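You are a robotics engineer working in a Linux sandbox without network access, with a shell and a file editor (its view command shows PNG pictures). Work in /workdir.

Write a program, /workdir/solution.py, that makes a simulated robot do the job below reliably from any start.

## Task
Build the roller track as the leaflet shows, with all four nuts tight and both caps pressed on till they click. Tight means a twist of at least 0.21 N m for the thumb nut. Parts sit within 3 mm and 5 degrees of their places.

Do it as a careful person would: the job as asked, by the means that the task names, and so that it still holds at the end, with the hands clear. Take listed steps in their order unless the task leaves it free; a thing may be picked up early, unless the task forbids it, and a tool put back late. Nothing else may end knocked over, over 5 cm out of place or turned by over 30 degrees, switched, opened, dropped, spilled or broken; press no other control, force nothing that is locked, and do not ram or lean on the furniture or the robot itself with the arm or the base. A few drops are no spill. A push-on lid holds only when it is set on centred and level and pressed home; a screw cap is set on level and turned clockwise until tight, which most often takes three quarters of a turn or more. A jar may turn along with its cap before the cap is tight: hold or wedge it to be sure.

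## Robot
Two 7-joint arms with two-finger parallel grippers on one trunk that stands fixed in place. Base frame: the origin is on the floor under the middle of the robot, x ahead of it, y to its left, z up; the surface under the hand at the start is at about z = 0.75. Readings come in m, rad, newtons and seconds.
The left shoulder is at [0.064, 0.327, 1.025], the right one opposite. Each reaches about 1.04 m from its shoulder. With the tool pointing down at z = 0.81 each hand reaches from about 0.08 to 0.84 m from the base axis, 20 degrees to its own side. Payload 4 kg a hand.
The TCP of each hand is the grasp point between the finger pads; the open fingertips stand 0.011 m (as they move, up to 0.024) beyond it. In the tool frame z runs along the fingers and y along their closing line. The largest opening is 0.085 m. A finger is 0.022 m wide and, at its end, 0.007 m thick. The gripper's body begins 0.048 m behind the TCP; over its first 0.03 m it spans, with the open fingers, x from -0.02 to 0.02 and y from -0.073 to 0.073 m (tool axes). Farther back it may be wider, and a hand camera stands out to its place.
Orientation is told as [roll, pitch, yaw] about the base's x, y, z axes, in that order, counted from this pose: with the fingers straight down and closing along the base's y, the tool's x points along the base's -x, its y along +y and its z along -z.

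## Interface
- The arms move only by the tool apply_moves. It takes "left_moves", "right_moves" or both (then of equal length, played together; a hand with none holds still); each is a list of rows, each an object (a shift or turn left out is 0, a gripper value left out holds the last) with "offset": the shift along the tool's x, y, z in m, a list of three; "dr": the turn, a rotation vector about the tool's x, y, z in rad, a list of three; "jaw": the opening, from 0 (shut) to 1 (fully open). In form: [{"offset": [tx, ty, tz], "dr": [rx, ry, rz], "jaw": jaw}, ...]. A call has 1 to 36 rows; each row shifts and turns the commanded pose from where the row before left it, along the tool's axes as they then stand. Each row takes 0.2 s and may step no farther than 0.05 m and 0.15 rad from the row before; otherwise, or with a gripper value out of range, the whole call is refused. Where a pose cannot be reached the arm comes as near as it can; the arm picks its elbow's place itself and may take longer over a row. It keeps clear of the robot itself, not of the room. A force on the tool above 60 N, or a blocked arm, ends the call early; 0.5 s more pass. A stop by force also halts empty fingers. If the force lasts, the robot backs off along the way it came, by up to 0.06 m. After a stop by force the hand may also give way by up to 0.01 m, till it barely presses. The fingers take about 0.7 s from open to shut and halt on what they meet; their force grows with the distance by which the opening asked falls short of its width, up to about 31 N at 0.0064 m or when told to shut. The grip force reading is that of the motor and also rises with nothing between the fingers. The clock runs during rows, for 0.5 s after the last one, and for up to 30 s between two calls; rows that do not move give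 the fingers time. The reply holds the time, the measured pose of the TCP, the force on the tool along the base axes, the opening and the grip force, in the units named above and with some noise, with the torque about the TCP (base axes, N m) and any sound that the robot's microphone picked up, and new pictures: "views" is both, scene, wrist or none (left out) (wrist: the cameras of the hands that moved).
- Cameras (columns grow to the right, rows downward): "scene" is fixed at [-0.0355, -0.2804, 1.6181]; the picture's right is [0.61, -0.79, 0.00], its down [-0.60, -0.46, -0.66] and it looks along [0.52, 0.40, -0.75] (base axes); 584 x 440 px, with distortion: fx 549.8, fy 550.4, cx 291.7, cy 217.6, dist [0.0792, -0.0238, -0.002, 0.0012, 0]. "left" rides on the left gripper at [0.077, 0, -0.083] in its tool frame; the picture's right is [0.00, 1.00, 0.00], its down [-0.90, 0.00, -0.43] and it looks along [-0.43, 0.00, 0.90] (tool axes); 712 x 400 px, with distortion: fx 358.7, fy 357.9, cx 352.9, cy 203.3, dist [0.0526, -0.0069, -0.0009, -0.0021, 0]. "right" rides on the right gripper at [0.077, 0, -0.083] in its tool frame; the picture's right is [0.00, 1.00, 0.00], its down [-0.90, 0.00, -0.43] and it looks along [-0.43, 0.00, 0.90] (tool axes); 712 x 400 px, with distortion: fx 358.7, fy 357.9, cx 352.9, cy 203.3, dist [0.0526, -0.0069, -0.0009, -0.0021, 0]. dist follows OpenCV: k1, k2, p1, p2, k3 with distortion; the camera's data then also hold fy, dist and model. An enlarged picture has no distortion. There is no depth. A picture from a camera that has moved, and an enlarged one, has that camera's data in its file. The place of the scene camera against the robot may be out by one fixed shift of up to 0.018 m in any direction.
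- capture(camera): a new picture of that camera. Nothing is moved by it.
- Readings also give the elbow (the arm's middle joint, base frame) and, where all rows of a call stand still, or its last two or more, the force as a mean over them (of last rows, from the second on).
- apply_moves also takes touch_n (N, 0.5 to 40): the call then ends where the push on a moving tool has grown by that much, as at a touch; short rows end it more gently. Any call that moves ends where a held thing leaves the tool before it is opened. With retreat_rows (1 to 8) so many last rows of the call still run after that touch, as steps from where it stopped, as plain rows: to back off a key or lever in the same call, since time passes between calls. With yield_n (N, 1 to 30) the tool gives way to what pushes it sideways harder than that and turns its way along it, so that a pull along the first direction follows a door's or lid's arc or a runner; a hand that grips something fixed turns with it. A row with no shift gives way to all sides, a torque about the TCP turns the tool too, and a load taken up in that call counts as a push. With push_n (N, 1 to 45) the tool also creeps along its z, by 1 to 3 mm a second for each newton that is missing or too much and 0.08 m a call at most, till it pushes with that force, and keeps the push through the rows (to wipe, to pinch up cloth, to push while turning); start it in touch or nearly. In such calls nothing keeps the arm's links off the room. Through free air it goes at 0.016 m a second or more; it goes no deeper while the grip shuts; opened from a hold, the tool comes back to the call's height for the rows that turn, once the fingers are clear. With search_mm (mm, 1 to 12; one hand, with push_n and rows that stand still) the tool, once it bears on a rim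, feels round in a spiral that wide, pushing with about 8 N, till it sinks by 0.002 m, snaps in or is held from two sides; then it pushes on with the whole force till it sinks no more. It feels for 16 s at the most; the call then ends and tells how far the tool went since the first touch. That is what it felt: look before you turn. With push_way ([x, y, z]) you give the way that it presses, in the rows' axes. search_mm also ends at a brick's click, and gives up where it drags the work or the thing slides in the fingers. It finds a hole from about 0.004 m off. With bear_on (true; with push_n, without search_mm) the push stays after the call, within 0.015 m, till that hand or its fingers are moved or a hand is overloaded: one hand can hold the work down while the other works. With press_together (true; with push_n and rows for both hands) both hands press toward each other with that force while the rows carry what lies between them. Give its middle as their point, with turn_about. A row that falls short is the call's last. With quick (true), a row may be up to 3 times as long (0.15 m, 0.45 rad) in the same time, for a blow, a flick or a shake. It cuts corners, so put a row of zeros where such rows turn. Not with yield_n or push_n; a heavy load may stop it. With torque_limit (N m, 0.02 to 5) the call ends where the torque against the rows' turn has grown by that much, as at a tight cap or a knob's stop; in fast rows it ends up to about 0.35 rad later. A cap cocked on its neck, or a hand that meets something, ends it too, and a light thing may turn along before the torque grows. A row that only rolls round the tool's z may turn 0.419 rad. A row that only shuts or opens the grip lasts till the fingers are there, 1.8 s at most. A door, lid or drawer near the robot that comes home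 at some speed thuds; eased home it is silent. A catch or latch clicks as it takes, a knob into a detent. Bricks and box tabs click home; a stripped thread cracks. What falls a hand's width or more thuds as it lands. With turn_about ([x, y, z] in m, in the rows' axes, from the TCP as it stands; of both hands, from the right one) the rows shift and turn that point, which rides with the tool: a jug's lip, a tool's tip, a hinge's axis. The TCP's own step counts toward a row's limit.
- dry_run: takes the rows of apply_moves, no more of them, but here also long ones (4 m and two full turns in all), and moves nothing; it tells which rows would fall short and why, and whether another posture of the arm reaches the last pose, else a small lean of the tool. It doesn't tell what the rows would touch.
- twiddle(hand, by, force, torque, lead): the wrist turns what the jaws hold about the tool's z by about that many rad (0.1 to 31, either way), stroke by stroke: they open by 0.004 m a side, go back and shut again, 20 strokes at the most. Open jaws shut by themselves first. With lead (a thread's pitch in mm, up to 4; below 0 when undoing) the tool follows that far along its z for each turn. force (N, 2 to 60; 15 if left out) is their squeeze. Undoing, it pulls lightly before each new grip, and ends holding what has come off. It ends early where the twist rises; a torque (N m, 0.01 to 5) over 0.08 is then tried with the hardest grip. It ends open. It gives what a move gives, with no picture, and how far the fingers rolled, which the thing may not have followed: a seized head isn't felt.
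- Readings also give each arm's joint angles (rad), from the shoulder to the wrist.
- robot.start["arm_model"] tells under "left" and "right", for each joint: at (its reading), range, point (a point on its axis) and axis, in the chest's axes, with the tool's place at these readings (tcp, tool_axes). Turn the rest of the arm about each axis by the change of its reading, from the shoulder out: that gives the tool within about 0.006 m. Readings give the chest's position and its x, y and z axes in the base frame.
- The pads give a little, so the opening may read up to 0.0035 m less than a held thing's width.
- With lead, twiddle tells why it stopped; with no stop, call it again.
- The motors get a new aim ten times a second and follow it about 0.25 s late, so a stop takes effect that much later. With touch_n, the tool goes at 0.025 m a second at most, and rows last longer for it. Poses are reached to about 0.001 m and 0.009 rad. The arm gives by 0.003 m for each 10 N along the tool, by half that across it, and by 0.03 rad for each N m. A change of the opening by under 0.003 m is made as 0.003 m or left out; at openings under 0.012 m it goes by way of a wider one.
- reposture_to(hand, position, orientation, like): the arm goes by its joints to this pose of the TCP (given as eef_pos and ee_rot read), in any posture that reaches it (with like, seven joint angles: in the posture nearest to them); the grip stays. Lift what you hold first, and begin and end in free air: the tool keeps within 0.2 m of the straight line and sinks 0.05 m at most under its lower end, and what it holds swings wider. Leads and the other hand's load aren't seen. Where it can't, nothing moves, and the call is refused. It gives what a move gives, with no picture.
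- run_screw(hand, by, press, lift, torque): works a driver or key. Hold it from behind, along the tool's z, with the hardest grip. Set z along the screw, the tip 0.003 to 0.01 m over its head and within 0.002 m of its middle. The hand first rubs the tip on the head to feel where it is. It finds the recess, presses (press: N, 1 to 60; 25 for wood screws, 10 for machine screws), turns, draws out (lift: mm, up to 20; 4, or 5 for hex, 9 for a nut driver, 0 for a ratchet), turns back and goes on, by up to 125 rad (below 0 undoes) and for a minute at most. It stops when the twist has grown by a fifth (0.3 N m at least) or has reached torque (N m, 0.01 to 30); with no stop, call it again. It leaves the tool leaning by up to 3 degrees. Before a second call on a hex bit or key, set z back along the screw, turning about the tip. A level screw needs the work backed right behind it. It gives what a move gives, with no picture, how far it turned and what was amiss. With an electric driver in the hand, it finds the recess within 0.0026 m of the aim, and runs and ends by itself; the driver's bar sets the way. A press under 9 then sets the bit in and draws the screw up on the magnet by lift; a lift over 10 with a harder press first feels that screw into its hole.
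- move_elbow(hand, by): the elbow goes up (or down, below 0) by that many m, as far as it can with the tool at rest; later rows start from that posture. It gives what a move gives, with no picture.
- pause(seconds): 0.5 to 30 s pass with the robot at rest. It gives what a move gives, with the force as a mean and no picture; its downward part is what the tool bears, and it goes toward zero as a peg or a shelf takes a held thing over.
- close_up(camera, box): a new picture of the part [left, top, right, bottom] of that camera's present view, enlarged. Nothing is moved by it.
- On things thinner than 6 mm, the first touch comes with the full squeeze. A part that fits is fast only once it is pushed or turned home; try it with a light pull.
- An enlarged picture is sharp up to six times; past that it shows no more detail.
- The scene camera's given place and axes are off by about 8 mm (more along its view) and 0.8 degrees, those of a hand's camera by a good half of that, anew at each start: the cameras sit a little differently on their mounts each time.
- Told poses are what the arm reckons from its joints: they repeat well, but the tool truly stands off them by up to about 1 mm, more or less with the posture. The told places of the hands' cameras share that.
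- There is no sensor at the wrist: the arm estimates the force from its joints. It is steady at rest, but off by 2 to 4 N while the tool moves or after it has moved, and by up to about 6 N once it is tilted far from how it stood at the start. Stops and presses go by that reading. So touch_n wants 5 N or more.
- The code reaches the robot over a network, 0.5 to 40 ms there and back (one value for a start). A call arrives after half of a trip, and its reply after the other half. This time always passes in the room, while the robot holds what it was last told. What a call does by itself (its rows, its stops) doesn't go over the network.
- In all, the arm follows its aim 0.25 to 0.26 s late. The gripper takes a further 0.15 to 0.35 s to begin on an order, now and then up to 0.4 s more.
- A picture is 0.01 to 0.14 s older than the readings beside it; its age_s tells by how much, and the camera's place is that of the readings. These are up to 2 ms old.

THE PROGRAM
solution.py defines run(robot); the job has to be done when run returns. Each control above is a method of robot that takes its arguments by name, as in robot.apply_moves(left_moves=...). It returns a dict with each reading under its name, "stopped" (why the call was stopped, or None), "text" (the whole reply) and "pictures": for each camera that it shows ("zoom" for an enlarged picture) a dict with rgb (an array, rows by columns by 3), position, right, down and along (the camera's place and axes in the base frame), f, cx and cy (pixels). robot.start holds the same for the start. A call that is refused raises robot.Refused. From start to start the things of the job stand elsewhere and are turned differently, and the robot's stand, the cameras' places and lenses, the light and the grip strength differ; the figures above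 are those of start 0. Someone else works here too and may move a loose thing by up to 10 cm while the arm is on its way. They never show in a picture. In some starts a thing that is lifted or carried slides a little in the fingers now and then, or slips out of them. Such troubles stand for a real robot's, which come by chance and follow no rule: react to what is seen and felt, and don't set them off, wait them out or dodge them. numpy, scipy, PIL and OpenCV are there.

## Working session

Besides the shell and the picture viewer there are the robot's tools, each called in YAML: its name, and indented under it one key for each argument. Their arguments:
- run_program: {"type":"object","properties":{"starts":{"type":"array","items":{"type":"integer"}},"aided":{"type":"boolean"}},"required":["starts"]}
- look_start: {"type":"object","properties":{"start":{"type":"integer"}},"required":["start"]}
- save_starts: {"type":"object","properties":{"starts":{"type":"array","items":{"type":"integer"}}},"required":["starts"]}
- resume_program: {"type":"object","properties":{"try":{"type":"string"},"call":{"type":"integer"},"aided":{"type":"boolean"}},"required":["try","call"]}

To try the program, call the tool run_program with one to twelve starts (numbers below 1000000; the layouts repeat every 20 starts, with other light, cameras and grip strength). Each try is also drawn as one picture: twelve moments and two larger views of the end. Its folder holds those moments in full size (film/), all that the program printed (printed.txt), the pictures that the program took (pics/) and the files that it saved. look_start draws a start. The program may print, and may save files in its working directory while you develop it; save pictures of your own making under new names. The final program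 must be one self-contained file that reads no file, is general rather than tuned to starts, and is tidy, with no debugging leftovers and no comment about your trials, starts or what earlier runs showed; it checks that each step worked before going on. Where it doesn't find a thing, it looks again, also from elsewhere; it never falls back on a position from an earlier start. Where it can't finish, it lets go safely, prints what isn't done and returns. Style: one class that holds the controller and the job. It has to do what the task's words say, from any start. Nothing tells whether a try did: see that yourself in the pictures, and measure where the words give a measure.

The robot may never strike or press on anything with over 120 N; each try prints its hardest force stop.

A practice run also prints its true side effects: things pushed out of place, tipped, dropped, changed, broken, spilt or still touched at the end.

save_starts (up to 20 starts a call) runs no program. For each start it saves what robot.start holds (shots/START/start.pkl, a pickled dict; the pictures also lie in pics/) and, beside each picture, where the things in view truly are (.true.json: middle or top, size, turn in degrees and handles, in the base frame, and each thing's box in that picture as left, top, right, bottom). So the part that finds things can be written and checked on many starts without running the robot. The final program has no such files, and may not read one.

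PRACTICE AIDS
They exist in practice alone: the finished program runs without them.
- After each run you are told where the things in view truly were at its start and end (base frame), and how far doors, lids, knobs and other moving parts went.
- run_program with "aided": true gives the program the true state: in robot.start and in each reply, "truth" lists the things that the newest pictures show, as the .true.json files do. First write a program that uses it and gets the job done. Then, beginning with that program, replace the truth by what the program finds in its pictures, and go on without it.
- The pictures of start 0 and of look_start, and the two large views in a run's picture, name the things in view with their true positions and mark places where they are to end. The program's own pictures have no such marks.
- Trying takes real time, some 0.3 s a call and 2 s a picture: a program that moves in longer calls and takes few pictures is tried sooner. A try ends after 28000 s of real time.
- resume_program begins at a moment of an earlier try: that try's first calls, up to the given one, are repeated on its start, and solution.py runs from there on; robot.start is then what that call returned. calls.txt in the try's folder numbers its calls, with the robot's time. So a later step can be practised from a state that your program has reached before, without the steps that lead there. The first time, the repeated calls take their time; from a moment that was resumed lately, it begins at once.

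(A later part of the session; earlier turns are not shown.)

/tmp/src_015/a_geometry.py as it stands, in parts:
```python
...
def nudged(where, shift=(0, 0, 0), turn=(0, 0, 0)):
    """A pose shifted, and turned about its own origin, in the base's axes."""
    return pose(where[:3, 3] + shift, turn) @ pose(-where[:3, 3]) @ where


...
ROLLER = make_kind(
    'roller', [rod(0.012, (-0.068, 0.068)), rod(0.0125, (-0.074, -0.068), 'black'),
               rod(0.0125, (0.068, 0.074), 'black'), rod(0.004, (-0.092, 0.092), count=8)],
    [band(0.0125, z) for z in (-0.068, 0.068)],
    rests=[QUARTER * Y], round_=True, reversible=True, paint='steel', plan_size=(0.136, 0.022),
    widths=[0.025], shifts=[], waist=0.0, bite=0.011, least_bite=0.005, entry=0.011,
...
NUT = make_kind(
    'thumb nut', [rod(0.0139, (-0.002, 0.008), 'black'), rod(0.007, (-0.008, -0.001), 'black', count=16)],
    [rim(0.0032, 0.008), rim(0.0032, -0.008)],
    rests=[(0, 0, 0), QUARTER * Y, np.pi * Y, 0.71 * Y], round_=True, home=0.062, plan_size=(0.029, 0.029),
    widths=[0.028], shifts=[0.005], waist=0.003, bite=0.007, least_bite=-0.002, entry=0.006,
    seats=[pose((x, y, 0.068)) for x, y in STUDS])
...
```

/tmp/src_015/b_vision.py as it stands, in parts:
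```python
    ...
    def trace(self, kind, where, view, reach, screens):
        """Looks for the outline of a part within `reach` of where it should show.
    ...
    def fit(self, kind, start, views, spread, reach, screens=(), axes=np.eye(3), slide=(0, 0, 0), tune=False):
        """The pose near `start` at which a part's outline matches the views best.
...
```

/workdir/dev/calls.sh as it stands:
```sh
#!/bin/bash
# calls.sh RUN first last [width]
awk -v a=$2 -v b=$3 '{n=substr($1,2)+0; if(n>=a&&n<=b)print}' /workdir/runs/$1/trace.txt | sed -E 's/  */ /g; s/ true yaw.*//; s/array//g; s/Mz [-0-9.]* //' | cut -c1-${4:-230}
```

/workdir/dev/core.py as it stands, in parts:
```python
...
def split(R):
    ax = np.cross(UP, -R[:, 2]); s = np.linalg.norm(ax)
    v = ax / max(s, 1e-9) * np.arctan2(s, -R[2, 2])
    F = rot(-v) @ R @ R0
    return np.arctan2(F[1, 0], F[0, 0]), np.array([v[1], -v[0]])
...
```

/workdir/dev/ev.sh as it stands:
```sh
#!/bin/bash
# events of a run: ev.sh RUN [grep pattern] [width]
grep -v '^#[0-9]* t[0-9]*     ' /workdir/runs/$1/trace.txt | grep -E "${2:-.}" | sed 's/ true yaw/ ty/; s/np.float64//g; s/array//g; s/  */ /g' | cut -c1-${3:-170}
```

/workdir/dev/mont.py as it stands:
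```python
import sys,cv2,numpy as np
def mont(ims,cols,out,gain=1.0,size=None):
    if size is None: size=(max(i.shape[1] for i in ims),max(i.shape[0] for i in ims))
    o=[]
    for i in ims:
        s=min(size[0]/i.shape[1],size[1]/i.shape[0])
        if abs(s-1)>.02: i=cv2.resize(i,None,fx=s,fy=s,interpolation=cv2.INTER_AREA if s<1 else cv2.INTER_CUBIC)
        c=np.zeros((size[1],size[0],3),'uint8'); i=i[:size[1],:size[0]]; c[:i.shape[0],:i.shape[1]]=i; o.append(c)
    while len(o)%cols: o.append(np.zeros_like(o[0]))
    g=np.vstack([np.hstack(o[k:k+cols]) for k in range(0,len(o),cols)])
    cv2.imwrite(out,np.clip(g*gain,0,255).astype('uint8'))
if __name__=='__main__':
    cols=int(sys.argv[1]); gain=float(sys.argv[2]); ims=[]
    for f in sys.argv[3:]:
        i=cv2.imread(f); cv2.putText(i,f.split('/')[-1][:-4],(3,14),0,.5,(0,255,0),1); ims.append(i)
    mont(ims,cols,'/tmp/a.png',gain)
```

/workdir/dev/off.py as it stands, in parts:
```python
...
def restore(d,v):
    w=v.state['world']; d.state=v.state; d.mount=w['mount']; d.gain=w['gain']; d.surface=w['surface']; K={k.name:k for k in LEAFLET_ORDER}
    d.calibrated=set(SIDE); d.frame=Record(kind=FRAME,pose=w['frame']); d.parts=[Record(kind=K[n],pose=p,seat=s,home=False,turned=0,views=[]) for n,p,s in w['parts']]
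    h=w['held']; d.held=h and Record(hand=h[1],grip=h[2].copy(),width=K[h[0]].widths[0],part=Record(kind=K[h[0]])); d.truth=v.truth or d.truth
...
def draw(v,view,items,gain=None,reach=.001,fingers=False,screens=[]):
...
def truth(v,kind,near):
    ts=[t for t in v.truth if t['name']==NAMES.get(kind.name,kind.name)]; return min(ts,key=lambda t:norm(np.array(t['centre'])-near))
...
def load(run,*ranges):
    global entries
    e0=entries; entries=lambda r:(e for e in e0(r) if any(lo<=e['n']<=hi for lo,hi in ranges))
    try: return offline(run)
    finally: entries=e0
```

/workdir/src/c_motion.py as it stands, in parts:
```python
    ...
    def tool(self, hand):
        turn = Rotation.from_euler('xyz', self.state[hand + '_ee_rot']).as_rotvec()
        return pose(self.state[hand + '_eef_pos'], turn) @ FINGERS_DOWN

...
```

```bash
cd /workdir; dev/ev.sh 016_start83 . 200 | awk '{n=substr($1,2)+0; if(n>=270&&n<=560)print}' | cut -c1-190 | head -90
```

```text
#273 t446 review True sup 0.66 [-0.1 0.7 0.7] roller [ 0.6601 -0.0339 0.7912] z[1. 0. 0.01] x[0.009 0. ] err [ 0.1 0.1 -0.8] ty -90.0 tilt 90
#273 t446 review True sup 0.69 [-0. 0.8 0.2] roller [0.6602 0.0163 0.7907] z[1. 0. 0.01] x[0.007 0. ] err [ 0.2 0.3 -1.3] ty -90.0 tilt 90
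#273 t446 review True sup 0.73 [1.1 0.5 0. ] roller [0.6613 0.0659 0.7905] z[ 1. -0. 0.] x[0.003 0. ] err [ 0.3 0.9 -1.5] ty -91.0 tilt 90
#273 t446 review True sup 0.68 [ 0.2 -0.1 0.3] roller [0.6605 0.1154 0.7909] z[1. 0. 0.] x[0.002 0. ] err [ 0.5 0.4 -1.1] ty -90.0 tilt 90
#273 t446 review True sup 0.68 [-0.3 -0.1 0.6] roller [0.66 0.1653 0.7911] z[1. 0. 0.] x[ 0.004 -0. ] err [ 0. 0.3 -0.9] ty -90.0 tilt 90
#273 t446 review True sup 0.73 [-0.4 -0.2 0.4] roller [0.66 0.2153 0.7909] z[1. 0. 0.] x[0.003 0. ] err [ 0. 0.3 -1.1] ty -90.0 tilt 90
#273 t446 survey frame [0.6603 0.0755 0.7565] z[0. 0. 1.] x[ 1. -0.001] err [ 0.3 0.5 -1. ] ty -90.0 tilt 0 [('rolle', []), ('guide', [0.89, 0.79]), ('thumb', [0.82, 0.81, 0.81, 0.77]), ('en
#273 t446 loose [('rail', [0.576, 0.092, 0.803], [0.0, 0.0, 1.0])]
#273 t446 plan guide rail {} 0.2s ('left', 0.19, 'pick', ([90., 0., 0.]), 'place', ([90., 0., -0.]), 'grip', ([-0. , -0. , 19.4]), 0.011)
#273 t446 plan guide rail {} 0.2s ('left', 0.19, 'pick', ([90., 0., 0.]), 'place', ([90., 0., -0.]), 'grip', ([-0. , -0. , 19.4]), 0.011)
#276 t472 identify sup 0.83 [0.78 0.69 0.76 0.83] guide rail [0.5751 0.0924 0.8038] z[-0. 0. 1.] x[-0.004 1. ] err [ 0.1 1.4 -1.2] ty -90.0 tilt 0
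#276 t472 plan guide rail {} 0.2s ('left', 0.07, 'pick', ([90., -0., -0.]), 'place', ([90., 0., -0.]), 'grip', ([-0. , -0. , 19.4]), 0.011)
#283 t480 inhand sup [0.8 0.8 0.8 0.78 0.77 0.8 0.8 ] [-0. 0.7 -0.3] [1. 0. 7.] guide rail [0.5749 0.0913 0.8403] z[-0. -0. -1.] x[-0.005 -1. ] err [-0.1 2.3 -0.7] ty -90.0 tilt 0
#284 t480 track sup 0.43 [0. 0. 0.] yaw -0.8 err [ 0.3 0.5 -1. ] ty -90.0 tilt 0
#290 t491 track sup 0.86 [-0. 0. -0.] yaw -0.9 err [ 0.3 0.5 -1. ] ty -90.0 tilt 0
#291 t491 confirm True sup 0.84 [0.1 0.4 0.1] guide rail [0.5754 0.0909 0.8036] z[-0. -0.01 1. ] x[-0.001 1. ] err [ 0.4 -0.1 -1.4] ty -90.0 tilt 0
#318 t523 review True sup 0.81 [0.6 1.3 0.5] guide rail [0.5762 0.0918 0.804 ] z[-0. -0.01 1. ] x[-0.006 1. ] err [ 1.2 0.8 -1. ] ty -90.0 tilt 0
#318 t523 survey frame [0.6606 0.0754 0.7565] z[0. 0. 1.] x[ 1. -0.001] err [ 0.6 0.4 -1. ] ty -90.0 tilt 0 [('rolle', []), ('guide', [0.87]), ('thumb', [0.82, 0.81, 0.81, 0.79]), ('end s', 
#318 t523 loose []
#318 t523 plan guide rail {'final': False} 0.1s ('left', 0.15, 'pick', ([90., 0., -0.]), 'place', ([-180., 0., 0.]), 'grip', ([-0. , -0. , 19.4]), 0.011)
#321 t550 identify sup 0.85 [0.45 0.83 0.86 0.86] guide rail [0.4676 0.0795 0.766 ] z[-0. 0. 1.] x[0.003 1. ] err [-0.4 -0.5 1. ] ty -90.0 tilt 0
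#321 t550 plan guide rail {'final': False} 0.5s ('left', 0.03, 'pick', ([90., -0., -0.]), 'place', ([-180., 0., 0.]), 'grip', ([-0. , 0. , 19.4]), 0.011)
#333 t568 identify sup 0.94 [0.91] guide rail [0.6087 0.3366 0.7665] z[-0. 0. 1.] x[ 1. -0.007] err [3.7 0.6 1.5] ty 0.0 tilt 0
#333 t568 plan thumb nut {'final': False} 0.4s ('right', 0.23, 'pick', ([-50., 0., -0.]), 'place', ([-165., -0., 0.]), 'grip', ([-0. , -0. , 19.4]), 0.011)
#338 t581 identify sup 0.81 [0.79 0.64 0.68 0.72] thumb nut [ 0.465 -0.1103 0.7636] z[ 0. -0. 1.] x[ 0.469 -0.883] err [-0. 0.7 -2.4] ty -138.0 tilt 0
#338 t581 plan thumb nut {'final': False} 0.3s ('right', 0.06, 'pick', ([-47., 0., 0.]), 'place', ([-165., -0., 0.]), 'grip', ([-0. , 0. , 19.4]), 0.011)
#350 t601 identify sup 0.87 [0.8] thumb nut [ 0.5636 -0.2392 0.7626] z[-0. -0. 1.] x[-0.82 -0.573] err [-0.4 0.8 -3.4] ty 104.0 tilt 0
#350 t601 plan guide rail {} 0.1s ('right', 0.13, 'pick', ([-90., -0., 0.]), 'place', ([-90., -0., 0.]), 'grip', ([-0. , 0. , 19.4]), 0.011)
#386 t648 review True sup 0.88 [ 0. -1. 0.5] guide rail [0.4947 0.0886 0.804 ] z[-0. -0.01 1. ] x[-0.004 1. ] err [ 0.7 0.6 -1. ] ty -90.0 tilt 0
#386 t648 survey frame [0.5796 0.0741 0.7565] z[0. 0. 1.] x[ 1. -0.005] err [ 0.6 0.1 -1. ] ty -90.0 tilt 0 [('rolle', []), ('guide', [0.93]), ('thumb', [0.82, 0.8, 0.8, 0.78]), ('end s', [0
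#386 t648 loose []
#386 t648 plan guide rail {} 0.2s ('left', 0.27, 'pick', ([180., 0., -0.]), 'place', ([90., 0., -0.]), 'grip', ([ 0. , 0. , 19.4]), 0.011)
#386 t648 plan guide rail {} 0.2s ('left', 0.27, 'pick', ([180., 0., -0.]), 'place', ([90., 0., -0.]), 'grip', ([ 0. , 0. , 19.4]), 0.011)
#389 t674 identify sup 0.93 [0.82 0.89 0.93 0.87] guide rail [0.6043 0.336 0.7651] z[-0. -0. 1.] x[ 1. -0.006] err [0.3 0. 0.1] ty 0.0 tilt 0
#389 t674 plan guide rail {} 0.1s ('left', 0.04, 'pick', ([180., 0., -0.]), 'place', ([90., 0., -0.]), 'grip', ([-0. , -0. , 19.4]), 0.011)
#393 t681 TROUBLE the fingers did not close on the guide rail as they should
#424 t723 review True sup 0.85 [ 0.2 -0.8 0.5] guide rail [0.4947 0.0892 0.804 ] z[ 0. -0. 1.] x[-0.002 1. ] err [ 0.7 1.2 -1. ] ty -90.0 tilt 0
#424 t723 survey frame [0.5794 0.0743 0.7565] z[0. 0. 1.] x[ 1. -0.008] err [ 0.4 0.3 -1. ] ty -90.0 tilt 0 [('rolle', []), ('guide', [0.89]), ('thumb', [0.81, 0.8, 0.8, 0.76]), ('end s', [0
#424 t723 loose []
#424 t723 plan guide rail {} 0.2s ('left', 0.25, 'pick', ([177., -0., 0.]), 'place', ([90., 0., -0.]), 'grip', ([-0. , -0. , 19.4]), 0.011)
#424 t723 plan guide rail {} 0.2s ('left', 0.25, 'pick', ([177., -0., 0.]), 'place', ([90., 0., -0.]), 'grip', ([-0. , -0. , 19.4]), 0.011)
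#427 t751 identify sup 0.92 [0.86 0.87 0.5 0.87] guide rail [0.5833 0.4255 0.765 ] z[0. 0. 1.] x[-0.999 0.054] err [0.3 0.5 0. ] ty -3.0 tilt 0
#427 t751 plan guide rail {} 0.4s ('left', 0.04, 'pick', ([177., -0., 0.]), 'place', ([90., 0., -0.]), 'grip', ([ 0. , 0. , 19.4]), 0.011)
#434 t761 TROUBLE INJECTED drop of guide rail row 0
#464 t801 review True sup 0.81 [-0.2 -0.9 0.3] guide rail [0.4944 0.0891 0.8038] z[ 0. -0.01 1. ] x[-0.001 1. ] err [ 0.4 1.1 -1.2] ty -90.0 tilt 0
#464 t801 survey frame [0.5795 0.0743 0.7565] z[0. 0. 1.] x[ 1. -0.009] err [ 0.5 0.3 -1. ] ty -90.0 tilt 0 [('rolle', []), ('guide', [0.83]), ('thumb', [0.81, 0.81, 0.81, 0.75]), ('end s', 
#464 t801 loose []
#464 t801 plan guide rail {} 0.1s ('left', 0.24, 'pick', ([177., -0., 0.]), 'place', ([90., 0., -0.]), 'grip', ([ 0. , 0. , 19.4]), 0.011)
#464 t801 plan guide rail {} 0.1s ('left', 0.24, 'pick', ([177., -0., 0.]), 'place', ([90., 0., -0.]), 'grip', ([ 0. , 0. , 19.4]), 0.011)
#467 t829 identify sup 0.87 [0.72 0.82 0.37 0.88] guide rail [0.586 0.4261 0.765 ] z[-0. 0. 1.] x[-0.998 0.055] err [1. 0.1 0. ] ty -3.0 tilt 0
#467 t829 plan guide rail {} 0.2s ('left', 0.04, 'pick', ([177., -0., -0.]), 'place', ([90., 0., -0.]), 'grip', ([ 0. , -0. , 19.4]), 0.011)
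#470 t835 TROUBLE the fingers met something above the guide rail
#501 t876 review True sup 0.91 [ 0. -1.3 0.4] guide rail [0.4944 0.0888 0.8039] z[-0. -0.01 1. ] x[-0.001 1. ] err [ 0.4 0.8 -1.1] ty -90.0 tilt 0
#501 t876 survey frame [0.5793 0.0746 0.7565] z[0. 0. 1.] x[ 1. -0.005] err [ 0.3 0.6 -1. ] ty -90.0 tilt 0 [('rolle', []), ('guide', [0.85]), ('thumb', [0.82, 0.81, 0.79, 0.77]), ('end s', 
#501 t876 loose []
#501 t876 plan guide rail {} 0.4s ('left', 0.26, 'pick', ([177., 0., 0.]), 'place', ([90., 0., -0.]), 'grip', ([ 0. , -0. , 19.4]), 0.011)
#501 t876 plan guide rail {} 0.4s ('left', 0.26, 'pick', ([177., 0., 0.]), 'place', ([90., 0., -0.]), 'grip', ([ 0. , -0. , 19.4]), 0.011)
#504 t905 identify sup 0.89 [0.83 0.83 0.46 0.88] guide rail [0.5862 0.4264 0.7648] z[ 0. -0. 1.] x[-0.999 0.055] err [ 1.2 0.4 -0.2] ty -3.0 tilt 0
#504 t905 plan guide rail {} 0.3s ('left', 0.04, 'pick', ([177., 0., 0.]), 'place', ([90., 0., -0.]), 'grip', ([ 0. , 0. , 19.4]), 0.011)
#507 t911 TROUBLE the fingers met something above the guide rail
#538 t952 review True sup 0.84 [-0.1 -1.1 0.9] guide rail [0.4943 0.0889 0.8044] z[-0. 0. 1.] x[0. 1.] err [ 0.3 0.9 -0.6] ty -90.0 tilt 0
#538 t952 survey frame [0.5793 0.0743 0.7565] z[0. 0. 1.] x[ 1. -0.008] err [ 0.3 0.3 -1. ] ty -90.0 tilt 0 [('rolle', []), ('guide', [0.78]), ('thumb', [0.83, 0.81, 0.81, 0.77]), ('end s', 
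#538 t952 loose []
#538 t952 plan guide rail {} 0.3s ('left', 0.25, 'pick', ([177., -0., -0.]), 'place', ([90., 0., -0.]), 'grip', ([-0. , -0. , 19.4]), 0.011)
#538 t952 plan guide rail {} 0.3s ('left', 0.25, 'pick', ([177., -0., -0.]), 'place', ([90., 0., -0.]), 'grip', ([-0. , -0. , 19.4]), 0.011)
#541 t984 identify sup 0.87 [0.82 0.72 0.48 0.88] guide rail [0.586 0.4259 0.7649] z[-0. -0. 1.] x[-0.998 0.055] err [ 1. -0.1 -0.1] ty -3.0 tilt 0
#541 t984 plan guide rail {} 0.2s ('left', 0.04, 'pick', ([177., 0., -0.]), 'place', ([90., 0., -0.]), 'grip', ([ 0. , -0. , 19.4]), 0.011)
#548 t994 TROUBLE INJECTED drop of guide rail row 1
```

```bash
cd /workdir; dev/calls.sh 016_start83 390 394 230; dev/calls.sh 016_start83 468 471 260; cat > /tmp/t.py <<'E'
exec(open('/workdir/dev/off.py').read())
d,V=load('016_start83',(425,467))
W=[v for v in V if v.n in (427,467)]+[v for v in V if not v.zoom and v.hand=='left' and v.n<465][:2]
ims=[cv2.resize(draw(d,v,[]),(712,400)) for v in W]
mont(ims,2,'/tmp/a.png')
E
python3 /tmp/t.py
```

```text
#390 t676 apply l [0.6043 0.3367 0.8452] [0. 0. 3.14] F [-1.0, -1.2, -0.1] w 0.03 q [-0.1 0.8 -0.1 1.4 0.1 1. -0.1] 
#391 t678 apply l [0.6039 0.3358 0.8046] [-0. -0. 3.14] F [0.1, -1.3, 0.7] w 0.03 q [-0.1 0.8 -0.1 1.5 0.1 0.9 -0.1] 
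#392 t680 apply l [0.604 0.3359 0.7841] [-0. -0. 3.13] F [-0.7, -1.7, 0.1] w 0.03 q [-0.1 0.8 -0.1 1.5 0.1 0.8 -0.1] 
#393 t681 apply l [0.6043 0.3352 0.7841] [0. 0. 3.13] F [0.1, -0.1, 1.2] w 0.0 q [-0.1 0.8 -0.1 1.5 0.1 0.8 -0.1] 
#393 t681 TROUBLE the fingers did not close on the guide rail as they should
#394 t683 pause r [ 0.3398 -0.48 1.03 ] [ 0. 0. -1.57] F [0.3, 1.2, 0.7] w 0.0848 q [-1. 0.1 -0.5 1.8 0. 1.2 2. ] 
#468 t831 apply l [0.5856 0.4267 0.845 ] [0. 0. 3.09] F [-1.1, -1.3, 0.8] w 0.03 q [-0.3 0.8 -0.3 1.5 0.2 1. 0.1] 
#469 t833 apply l [0.5857 0.4263 0.8042] [0. 0. 3.09] F [0.7, -0.5, 0.7] w 0.03 q [-0.3 0.8 -0.3 1.5 0.2 0.9 0.1] 
#470 t835 apply l [0.5865 0.4262 0.7939] [-0. -0. 3.09] F [1.2, 0.5, -1.6] w 0.03 q [-0.3 0.8 -0.2 1.5 0.2 0.8 0. ] stopped in row 4 (left hand): the force on the tool changed by as much as was asked; the commanded pose now lies on the row's line, as far along
#470 t835 TROUBLE the fingers met something above the guide rail
#471 t836 pause r [ 0.3403 -0.48 1.0299] [-0. 0. -1.57] F [0.7, -0.3, 0.8] w 0.0848 q [-1.1 0.1 -0.6 1.8 0.1 1.2 2. ] 
```

View /tmp/a.png

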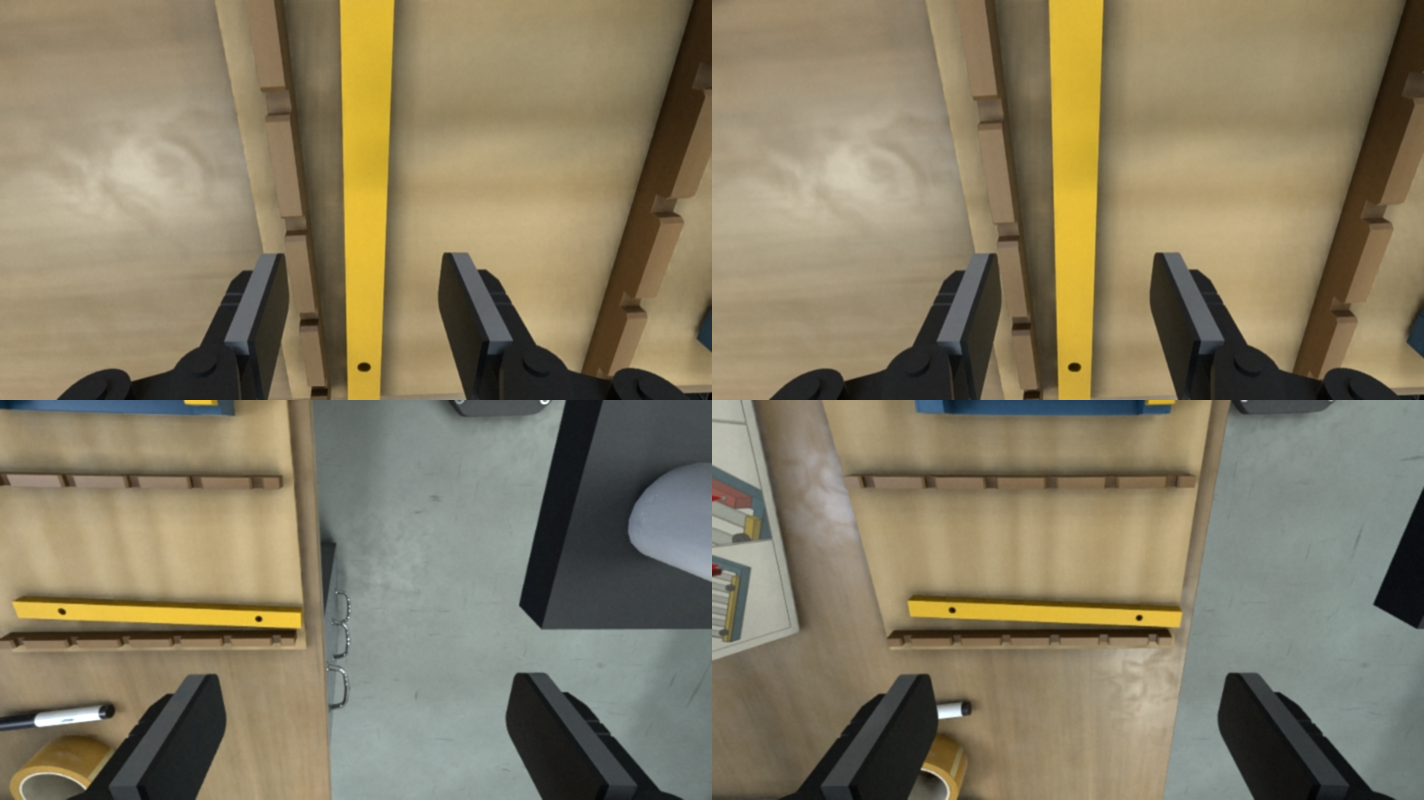

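```bash
cd /workdir; dev/calls.sh 016_start90 533 580 240 | cut -c1-240 | head -70
```

```text
#533 t917 review True sup 0.77 [ 0.6 -0.3 -0.9] thumb nut [0.4744 0.0395 0.825 ] z[ 0. -0. 1.] x[ 1. -0.005] err [-0.6 -0.5 -1. ]
#533 t917 review True sup 0.85 [-0.2 -0.1 -0.3] thumb nut [0.4747 0.2397 0.8256] z[-0.01 0. 1. ] x[ 1. -0.005] err [-0.3 -0.3 -0.4]
#533 t917 review True sup 0.80 [-0.2 -0.2 0.3] thumb nut [0.6436 0.0387 0.8262] z[-0. -0. 1.] x[ 1. -0.005] err [-1.4 -1.3 0.2]
#533 t917 survey frame [0.5593 0.1244 0.7579] z[0. 0. 1.] x[ 1. -0.005] err [-0.7 -0.6 0.4]
#533 t917 loose [(' nut', [0.43, -0.124, 0.766], [-0.0, 0.0, -1.0])]
#533 t917 plan thumb nut {} 0.3s None
#533 t917 plan thumb nut {} 0.2s None
#533 t917 plan thumb nut {'final': False} 0.2s None
#533 t917 plan thumb nut {'final': False} 0.3s None
#533 t917 plan thumb nut {'final': False} 0.5s None
#533 t917 plan thumb nut {'final': False} 1.2s ('left', 4.98, 'pick', ([ 23., 15., -37.]), 'place', ([ 30., -25., 43.]), 'grip', ([ 2.9, -0. , 21.2]), 0.011)
#534 t946 apply l [ 0.4185 -0.1284 0.9032] [ 0.01 -0.7 0.39] F [1.5, -1.9, 1.2] w 0.058 q [ 1. 0.9 -0.6 1.3 1.1 1.4 0.9] 
#535 t947 apply l [ 0.4207 -0.1287 0.8436] [ 0. -0.7 0.4] F [0.1, -3.1, 1.4] w 0.058 q [ 1. 1. -0.5 1.4 1.2 1.3 0.8] 
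#536 t947 identify sup 0.64 [0.42 0.47 0.59 0.71] thumb nut [ 0.4316 -0.1253 0.7672] z[ 0. 0. -1.] x[-0.827 -0.562] err [ 0.6 -1.3 1.2]
#536 t947 plan thumb nut {} 0.4s None
#536 t947 plan thumb nut {'final': False} 0.2s None
#536 t947 plan thumb nut {'final': False} 0.2s None
#536 t947 plan thumb nut {'final': False} 0.2s None
#536 t947 plan thumb nut {'final': False} 0.6s ('left', 4.79, 'pick', ([ 19., 13., -38.]), 'place', ([ 30., -25., 43.]), 'grip', ([ 2.5, -0. , 20.7]), 0.011)
#537 t952 apply l [ 0.4212 -0.1289 0.8453] [-0. -0.7 0.33] F [0.0, -3.6, 0.4] w 0.0387 q [ 1. 0.9 -0.5 1.4 1.2 1.3 0.8] 
#538 t954 apply l [ 0.4207 -0.129 0.805 ] [-0. -0.7 0.34] F [1.5, -3.4, 1.8] w 0.0387 q [ 1. 1. -0.5 1.4 1.3 1.3 0.8] 
#539 t955 apply l [ 0.4207 -0.129 0.785 ] [-0. -0.7 0.34] F [1.9, -2.4, 2.5] w 0.0387 q [ 1. 1. -0.5 1.4 1.3 1.2 0.7] 
#540 t956 apply l [ 0.4206 -0.1291 0.7851] [ 0. -0.7 0.34] F [1.6, -1.7, 2.9] w 0.0265 q [ 1. 1.1 -0.5 1.4 1.3 1.2 0.7] 
#541 t958 apply l [ 0.4206 -0.129 0.805 ] [ 0. -0.7 0.34] F [2.1, -2.3, 1.5] w 0.0265 q [ 1. 1. -0.5 1.4 1.2 1.3 0.8] 
#542 t962 apply l [ 0.4318 -0.1554 0.9028] [-0. 0.87 0.52] F [0.4, 1.5, -3.2] w 0.0265 q [ 0.3 1.3 -1.2 0.7 0.2 1.6 1.7] 
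#543 t963 apply l [ 0.4312 -0.1564 0.8036] [0.01 0.87 0.53] F [0.1, 1.3, -2.5] w 0.0265 q [ 0.3 1.5 -1.1 0.7 0.3 1.5 1.8] 
#544 t965 apply l [ 0.4314 -0.1564 0.7844] [0. 0.87 0.52] F [-0.4, 1.3, -1.5] w 0.0265 q [ 0.3 1.5 -1.1 0.7 0.3 1.5 1.8] stopped in row 9 (left hand): the force on the tool changed by as much as was asked; the commanded pose now lies on the
#545 t966 apply l [ 0.4314 -0.1564 0.7844] [0. 0.87 0.52] F [-0.2, 1.0, -2.1] w 0.0377 q [ 0.3 1.5 -1.1 0.7 0.3 1.5 1.8] 
#546 t968 apply l [ 0.4311 -0.1561 0.8093] [0. 0.86 0.53] F [0.1, -0.1, -1.3] w 0.0377 q [ 0.3 1.5 -1.1 0.7 0.3 1.5 1.8] 
#547 t968 apply l [ 0.43 -0.156 0.8593] [0. 0.86 0.52] F [0.2, 0.5, -2.9] w 0.0608 q [ 0.3 1.4 -1.1 0.7 0.3 1.5 1.7] 
#548 t968 identify sup 0.81 [0.69] thumb nut [ 0.4162 -0.1701 0.7689] z[-0.86 -0.5 -0. ] x[0. 0.] err [-0.8 -1.1 -2.1]
#548 t968 plan thumb nut {} 0.7s ('left', 4.84, 'pick', ([-150., 25., -43.]), 'place', ([ 15., 10., -39.]), 'grip', ([-0.9, 0. , 21.1]), 0.011)
#549 t977 apply l [ 0.4034 -0.1776 0.9023] [-0. 0.87 -2.62] F [2.1, -4.0, 2.2] w 0.0577 q [ 1.4 1. 0.2 1. 0.7 1.4 -2. ] 
#550 t978 apply l [ 0.4024 -0.1788 0.8437] [ 0. 0.87 -2.62] F [1.8, -4.0, 2.5] w 0.0577 q [ 1.4 1.1 0.2 1. 0.7 1.3 -2.1] 
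#551 t978 identify sup 0.77 [0.64 0.55] thumb nut [ 0.4167 -0.17 0.7714] z[-0.86 -0.51 0. ] x[-0. -0.] err [-0.3 -1. 0.4]
#551 t978 plan thumb nut {} 1.1s ('left', 4.2, 'pick', ([-150., 25., -43.]), 'place', ([ 15., 10., -39.]), 'grip', ([ 1. , -0. , 19.5]), 0.011)
#552 t980 apply l [ 0.4034 -0.1778 0.8436] [-0. 0.87 -2.61] F [2.1, -3.0, 2.1] w 0.0387 q [ 1.4 1.1 0.2 1. 0.7 1.4 -2.1] 
#553 t982 apply l [ 0.4032 -0.1778 0.8025] [-0. 0.87 -2.61] F [1.9, -4.5, 2.2] w 0.0387 q [ 1.4 1.2 0.2 1. 0.6 1.3 -2.2] 
#554 t984 apply l [ 0.4043 -0.1776 0.7831] [ 0. 0.87 -2.61] F [1.6, -2.1, 4.2] w 0.0387 q [ 1.4 1.2 0.2 1. 0.6 1.3 -2.2] 
#555 t985 apply l [ 0.4035 -0.178 0.7842] [ 0.01 0.87 -2.6 ] F [0.4, -2.2, 4.1] w 0.0281 q [ 1.4 1.2 0.2 1. 0.6 1.3 -2.2] 
#556 t986 apply l [ 0.4033 -0.1779 0.8032] [ 0.01 0.87 -2.6 ] F [0.7, -2.4, 1.2] w 0.0281 q [ 1.4 1.2 0.2 1. 0.6 1.3 -2.2] 
#557 t993 apply l [0.6322 0.2357 0.905 ] [ 0. -0.7 0.26] F [1.4, -2.3, 1.3] w 0.0281 q [ 0.3 0.5 -0.1 1.9 1.4 0.4 1.2] 
#558 t994 apply l [0.6322 0.2354 0.8593] [ 0. -0.7 0.26] F [0.7, -1.8, 1.3] w 0.0281 q [ 0.3 0.6 -0. 2. 1.7 0.4 0.9] 
#559 t994 inhand sup [0.41 0.15 0.59 0.66 0.65 0.65 0.22] [ 5.9 -0.5 -6.9] [ -2. -129. 0.] thumb nut [0.636 0.2359 0.8454] z[-0.13 -0.04 0.99] x[0.957 0.257] err [-8. -2.1 3.4]
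#560 t994 track sup 0.33 [0. 0. 0.] yaw -5.2 err [-0.7 -0.6 0.4]
#561 t996 apply l [0.6435 0.2384 0.85 ] [ 0. -0.56 0.25] F [-0.3, -2.7, 4.8] w 0.0281 q [ 0.2 0.7 -0.2 1.8 1.2 0.4 1.5] stopped in row 7 (left hand): the force on the tool changed by as much as was asked; the commanded pose now lies on the 
#562 t1003 apply l [0.6445 0.2445 0.8433] [-0. -0.57 0.26] F [2.0, -3.0, 1.9] w 0.0281 q [ 0.2 0.7 -0.1 1.9 1.3 0.4 1.4] the left tool went since the first touch: [0.0015, 0.0057, -0.0065] | stopped in row 8 (left hand): it sank and bears a
#563 t1004 apply l [0.6445 0.2445 0.8432] [-0. -0.57 0.26] F [1.6, -3.2, 1.6] w 0.0515 q [ 0.2 0.7 -0.1 1.9 1.3 0.4 1.4] 
#564 t1005 apply l [0.6447 0.2448 0.8683] [-0. -0.57 0.26] F [0.7, -2.6, -0.1] w 0.052 q [ 0.2 0.6 -0.2 1.8 1.2 0.4 1.6] 
#565 t1007 apply l [0.645 0.2447 0.9179] [-0. -0.57 0.26] F [0.2, -2.1, 1.8] w 0.0601 q [ 0.1 0.5 -0.3 1.8 1. 0.5 1.8] 
#566 t1007 track sup 0.33 [0. 0. 0.] yaw -5.2 err [-0.7 -0.6 0.4]
#567 t1007 confirm False sup 0.12 [ 1.4 -1.4 2.8] thumb nut [0.6463 0.2375 0.8288] z[-0.01 0. 1. ] x[ 1. -0.005] err [-72.7 60.5 69.8]
#567 t1007 TROUBLE the thumb nut is not in its seat
#568 t1008 pause r [ 0.3402 -0.4794 1.0298] [ 0. 0. -1.57] F [0.2, -0.3, -1.1] w 0.0853 q [-1. 0.1 -0.6 1.8 0. 1.2 2. ] 
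#569 t1010 apply l [0.645 0.2447 0.9177] [-0. -0.57 0.26] F [0.1, -2.1, 1.7] w 0.0715 q [ 0.1 0.5 -0.3 1.8 1. 0.5 1.8] 
#570 t1010 apply l [0.645 0.2452 0.9434] [-0. -0.57 0.26] F [1.5, -2.7, 0.3] w 0.072 q [ 0. 0.5 -0.4 1.7 0.9 0.6 1.9] 
#571 t1012 apply l [0.6456 0.2451 0.9935] [-0. -0.57 0.26] F [-0.7, -2.6, 1.0] w 0.0601 q [-0. 0.5 -0.5 1.7 0.8 0.7 2. ] 
#572 t1015 repos l [0.3393 0.48 1.0304] [-0. 0. 1.57] F [1.2, -2.2, -1.1] w 0.0601 q [-1. 0.1 -0.6 1.8 0. 1.2 2. ] 
#573 t1017 apply r [ 0.3801 -0.3212 1.0402] [ 0. 0. -1.57] F [-0.7, 1.5, -1.8] w 0.0853 q [-0.7 0.1 -0.8 1.8 0.1 1.3 1.5] 
#575 t1019 apply r [ 0.5598 -0.3201 1.0413] [ 0. 0. -1.57] F [1.6, 0.3, -1.0] w 0.0853 q [-0.4 0.6 -0.7 1.2 0.4 1.5 1.3] 
#577 t1022 apply r [ 0.56 -0.2594 1.0392] [ 0. -0. -0.6] F [0.3, -1.5, -2.1] w 0.0853 q [-0.3 0.6 -0.9 1.2 0.5 1.5 2. ] 
#579 t1024 apply r [ 0.4802 -0.1602 1.0399] [-0. -0. -1.57] F [1.1, -0.3, -0.8] w 0.0853 q [-0.1 0.5 -0.7 1.4 0.3 1.4 0.9] 
```

```bash
cd /workdir; cat > /tmp/t.py <<'E'
exec(open('/workdir/dev/off.py').read())
d,V=load('016_start90',(559,560))
v=V[0]; restore(d,v); T=v.tool@d.held.grip
print(T.round(3), truth(v,NUT,T[:3,3]))
d.held.part.pose=T
k=d.fit(NUT,T,[v],[.0008,.0007,.002,.01,.01,.005],.0035,axes=v.tool[:3,:3])
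S=[d.fit(NUT,T,[v],[.004,.0007,.007,.01,.12,.005],.0035,axes=v.tool[:3,:3],slide=v.tool[:3,:3]@(x,0,z)) for x in (-.005,0,.005) for z in (0,.006)]
for f in [k]+S: print(round(f.support,2),round(f.evidence,1),f.scores,(inv(v.tool)@f.pose)[:3,3]*1e3)
b=max(S,key=lambda f:f.evidence)
mont([draw(d,v,[]),draw(d,v,[(NUT,k.pose)]),draw(d,v,[(NUT,b.pose)]),draw(d,V[1],[])],2,'/tmp/a.png')
E
python3 /tmp/t.py
```

```text
[[ 0.966 -0.258 -0.002  0.645]
 [ 0.258  0.966 -0.002  0.239]
 [ 0.002  0.002  1.     0.844]
 [ 0.     0.     0.     1.   ]] {'name': 'thumb nut', 'centre': [0.644, 0.238, 0.842], 'size': [0.028, 0.027, 0.016], 'yaw': -147.0, 'tilt': 1, 'foot_top_z': [0.834, 0.85]}
0.41 -0.1 [0.0207] [ 0.8167  0.4227 22.1706]
0.15 -6.5 [-0.5621] [ 0.8745  0.517  16.5674]
0.59 3.9 [0.2173] [ 5.6482 -0.487  13.6744]
0.66 5.3 [0.3073] [ 6.0293 -0.5415 13.0897]
0.65 4.9 [0.283] [ 5.4609 -0.5409 13.9485]
0.65 5.0 [0.2776] [ 5.6298 -0.5107 13.7107]
0.22 -4.1 [-0.1394] [ 4.4064  0.0226 27.7555]
```

View /tmp/a.png

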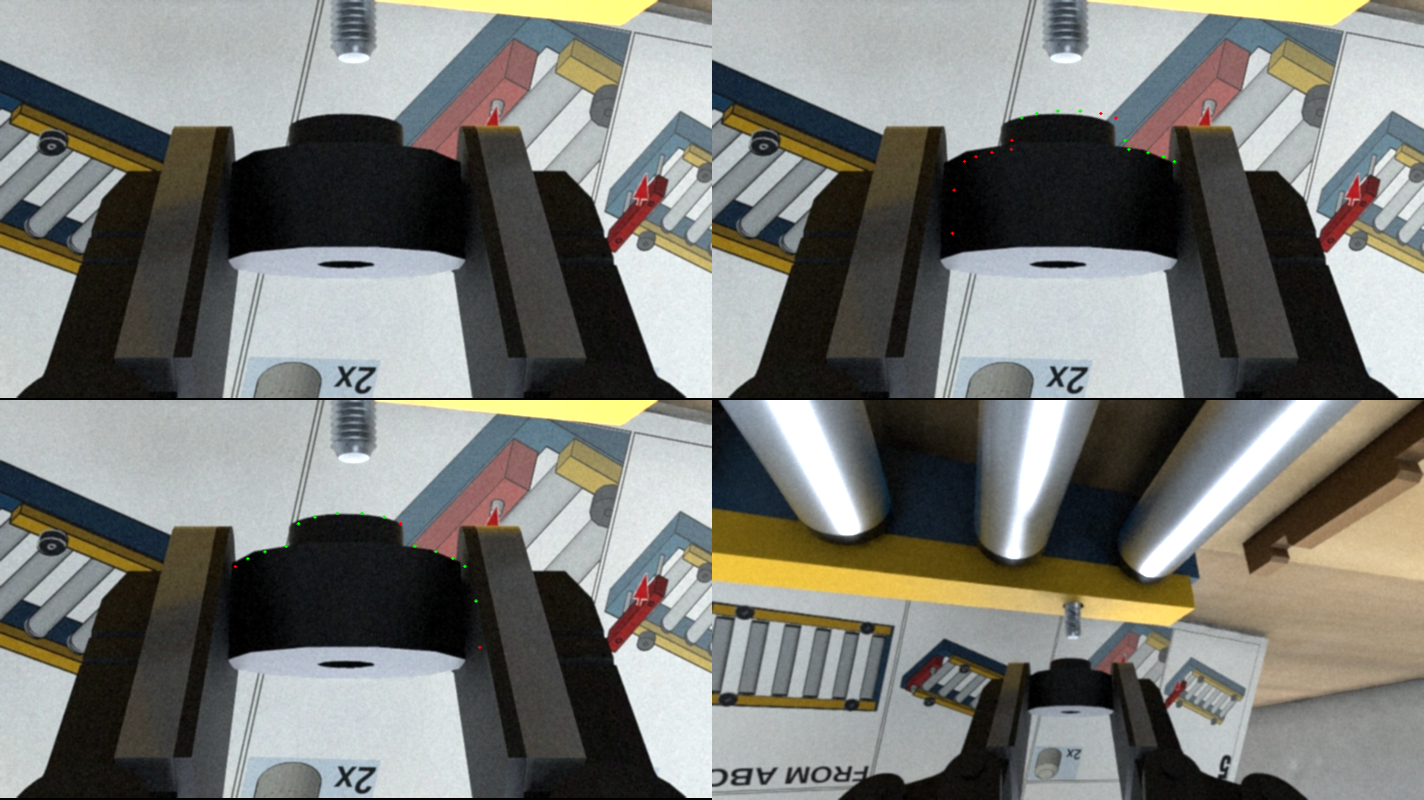

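```bash
cd /workdir; cat > /tmp/t.py <<'E'
import re,glob,numpy as np
for f in sorted(glob.glob('/workdir/runs/01[2-6]*/trace.txt')):
    for l in open(f):
        m=re.search(r'^(#\d+).*inhand sup \[([^]]*)\] \[([^]]*)\] \[([^]]*)\] (\D*) \[.*err \[([^]]*)\]',l)
        if m:
            s,c,t,e=[np.array(m[k].split(),float) for k in (2,3,4,6)]
            if s[1:].max()>s[0]+.07 and np.linalg.norm(c)>2.5 or s[0]<.5: print(f.split('/')[3][:3],f.split('start')[1][:3],m[1],m[5][-4:],s[0],s[1:].max(),c,int(t[1]),'err',e)
E
python3 /tmp/t.py
```

```text
012 24/ #125 ller 0.1 0.65 [ 6.7 -0.1  0.2] 0 err [1.3 2.  5. ]
012 26/ #95 ller 0.58 0.66 [ 6.2  0.2 -0. ] 0 err [5.2 0.2 2. ]
012 26/ #189 ller 0.57 0.66 [ 5.4  0.3 -0. ] 0 err [ 5.1 -0.2  1.3]
012 26/ #197 ller 0.33 0.56 [-0.6 -0.   0. ] 0 err [ 4.7 -0.2  0.9]
014 48/ #186 rail 0.7 0.87 [ 0.2 -0.1 -2.5] -126 err [  1.4  49.8 -10. ]
014 54/ #374  nut 0.5 0.58 [ 2.1  1.  -4.4] -108 err [-3.7  0.9  0. ]
014 54/ #425  nut 0.52 0.65 [ 0.9  1.  -2.4] -77 err [-2.1  0.9 -0.1]
015 60/ #257 rail 0.46 0.47 [ 0.   0.4 -1.3] 0 err [ 1.  -1.6  0.1]
015 62/ #655 cap 0.36 0.4 [0. 0. 0.] 0 err [ -2.8  -0.9 -47.1]
015 66/ #334  nut 0.45 0.48 [ 1.   0.7 -0.5] 0 err [-0.7 -0.7  3.2]
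016 90/ #559  nut 0.41 0.66 [ 5.9 -0.5 -6.9] -129 err [-8.  -2.1  3.4]
016 98/ #575  nut 0.44 0.75 [ 1.1 -0.3 -3.4] -100 err [-1.4 -0.9  1. ]
```

```bash
cd /workdir; cat > /tmp/t.py <<'E'
exec(open('/workdir/dev/off.py').read())
import re
for run in sys.argv[1:]:
    ns=[int(l.split()[0][1:]) for l in open(f'/workdir/runs/{run}/trace.txt') if ' inhand ' in l]
    d,V=load(run,*[(n,n) for n in ns])
    out=[]
    for v in V:
        restore(d,v); K=d.held.part.kind; T=v.tool@d.held.grip; A=v.tool[:3,:3]
        def fit(T,along,down,swing,slide=(0,0,0)):
            if K is ROLLER: down,swing=.0005,1e-5
            return d.fit(K,T,[v],[along,.0007,down,.01,swing,.005],.0035,axes=A,slide=A@slide)
        r=[]
        for off in (0,.003,-.003):
            T2=nudged(T,A@(off,0,0)); k=fit(T2,.0008,.002,.01)
            s=max((fit(T2,.004,.007,.12,(x,0,z)) for x in (-.005,0,.005) for z in (0,.006)),key=lambda f:f.evidence)
            if not off: r.append('n%d'%len(d.trace(K,k.pose,v,.001,[])))
            r.append('%.0f(%.1f/%.1f)'%(s.evidence-k.evidence,norm((k.pose-T)[:3,3])*1e3,norm((s.pose-T)[:3,3])*1e3))
        print(run[-2:],v.n,K.name[-4:],*r)
E
python3 /tmp/t.py 016_start98 014_start54
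```

```text
98 66 ller n26 0(0.4/0.4) 0(0.5/0.4) 0(0.3/0.4)
98 84 ller n26 0(1.8/1.8) 0(1.9/1.8) 20(3.9/1.8)
98 102 ller n26 0(1.6/1.7) 0(1.7/1.7) 20(3.4/1.7)
98 120 ller n26 0(1.1/1.1) 0(1.2/1.1) 20(3.9/1.1)
98 138 ller n26 0(1.7/1.8) 0(1.8/1.8) 20(3.6/1.8)
98 156 ller n26 0(1.3/1.3) 0(1.4/1.3) 20(3.0/1.3)
98 368 rail n50 0(1.1/1.1) 1(3.2/3.2) 0(3.2/3.2)
98 423 rail n50 -0(0.8/0.9) -1(3.1/3.1) -0(3.1/3.1)
98 486  nut n38 1(1.2/1.2) 3(2.7/1.2) 2(2.4/1.2)
98 505  nut n38 0(1.2/1.2) 2(2.9/1.2) 1(2.6/1.3)
98 524  nut n42 1(2.3/2.4) 20(3.1/2.5) 2(2.2/2.2)
98 575  nut n17 7(0.6/3.6) 8(4.0/3.7) 4(3.4/1.0)
98 636 stop n59 1(0.7/0.9) 2(1.0/0.8) 2(2.1/1.1)
98 654 cap n69 1(1.2/8.1) 6(2.8/2.6) 5(5.6/10.1)
98 674 cap n60 0(0.7/0.8) 2(2.7/0.9) 3(2.3/0.7)
54 66 ller n26 0(1.0/1.0) 0(1.1/1.0) 23(3.0/1.0)
54 84 ller n26 0(1.0/1.1) 19(4.5/1.1) 0(1.2/1.1)
54 102 ller n26 0(1.0/1.0) 22(3.3/1.0) 0(1.1/1.0)
54 120 ller n26 0(1.3/1.4) 22(3.8/1.4) 0(1.4/1.4)
54 138 ller n26 0(0.8/0.8) 0(0.8/0.8) 0(0.9/0.8)
54 156 ller n34 0(1.5/1.6) 13(3.5/1.6) 1(1.7/1.6)
54 174 rail n45 0(0.1/0.1) 0(3.0/3.0) 1(3.0/3.0)
54 192 rail n45 0(0.2/0.3) 0(3.0/3.0) -0(3.0/3.1)
54 210  nut n39 0(0.6/0.8) 2(2.4/0.9) 2(2.7/0.7)
54 229  nut n43 1(1.0/2.2) 1(2.7/2.4) 4(2.5/1.9)
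54 288  nut n43 1(1.2/3.0) 2(3.3/3.2) 4(1.6/2.8)
54 374  nut n17 2(0.9/3.6) 3(4.0/5.5) 7(4.4/2.8)
54 425  nut n17 7(0.9/2.6) 8(3.7/2.5) 7(4.0/1.9)
54 507 stop n72 0(1.3/1.3) 3(2.3/1.3) 1(1.7/1.2)
54 525 cap n52 1(1.1/1.9) 1(3.6/2.2) 2(1.9/1.7)
54 544 cap n62 1(0.7/1.1) 3(2.7/1.3) 2(2.8/0.9)
```

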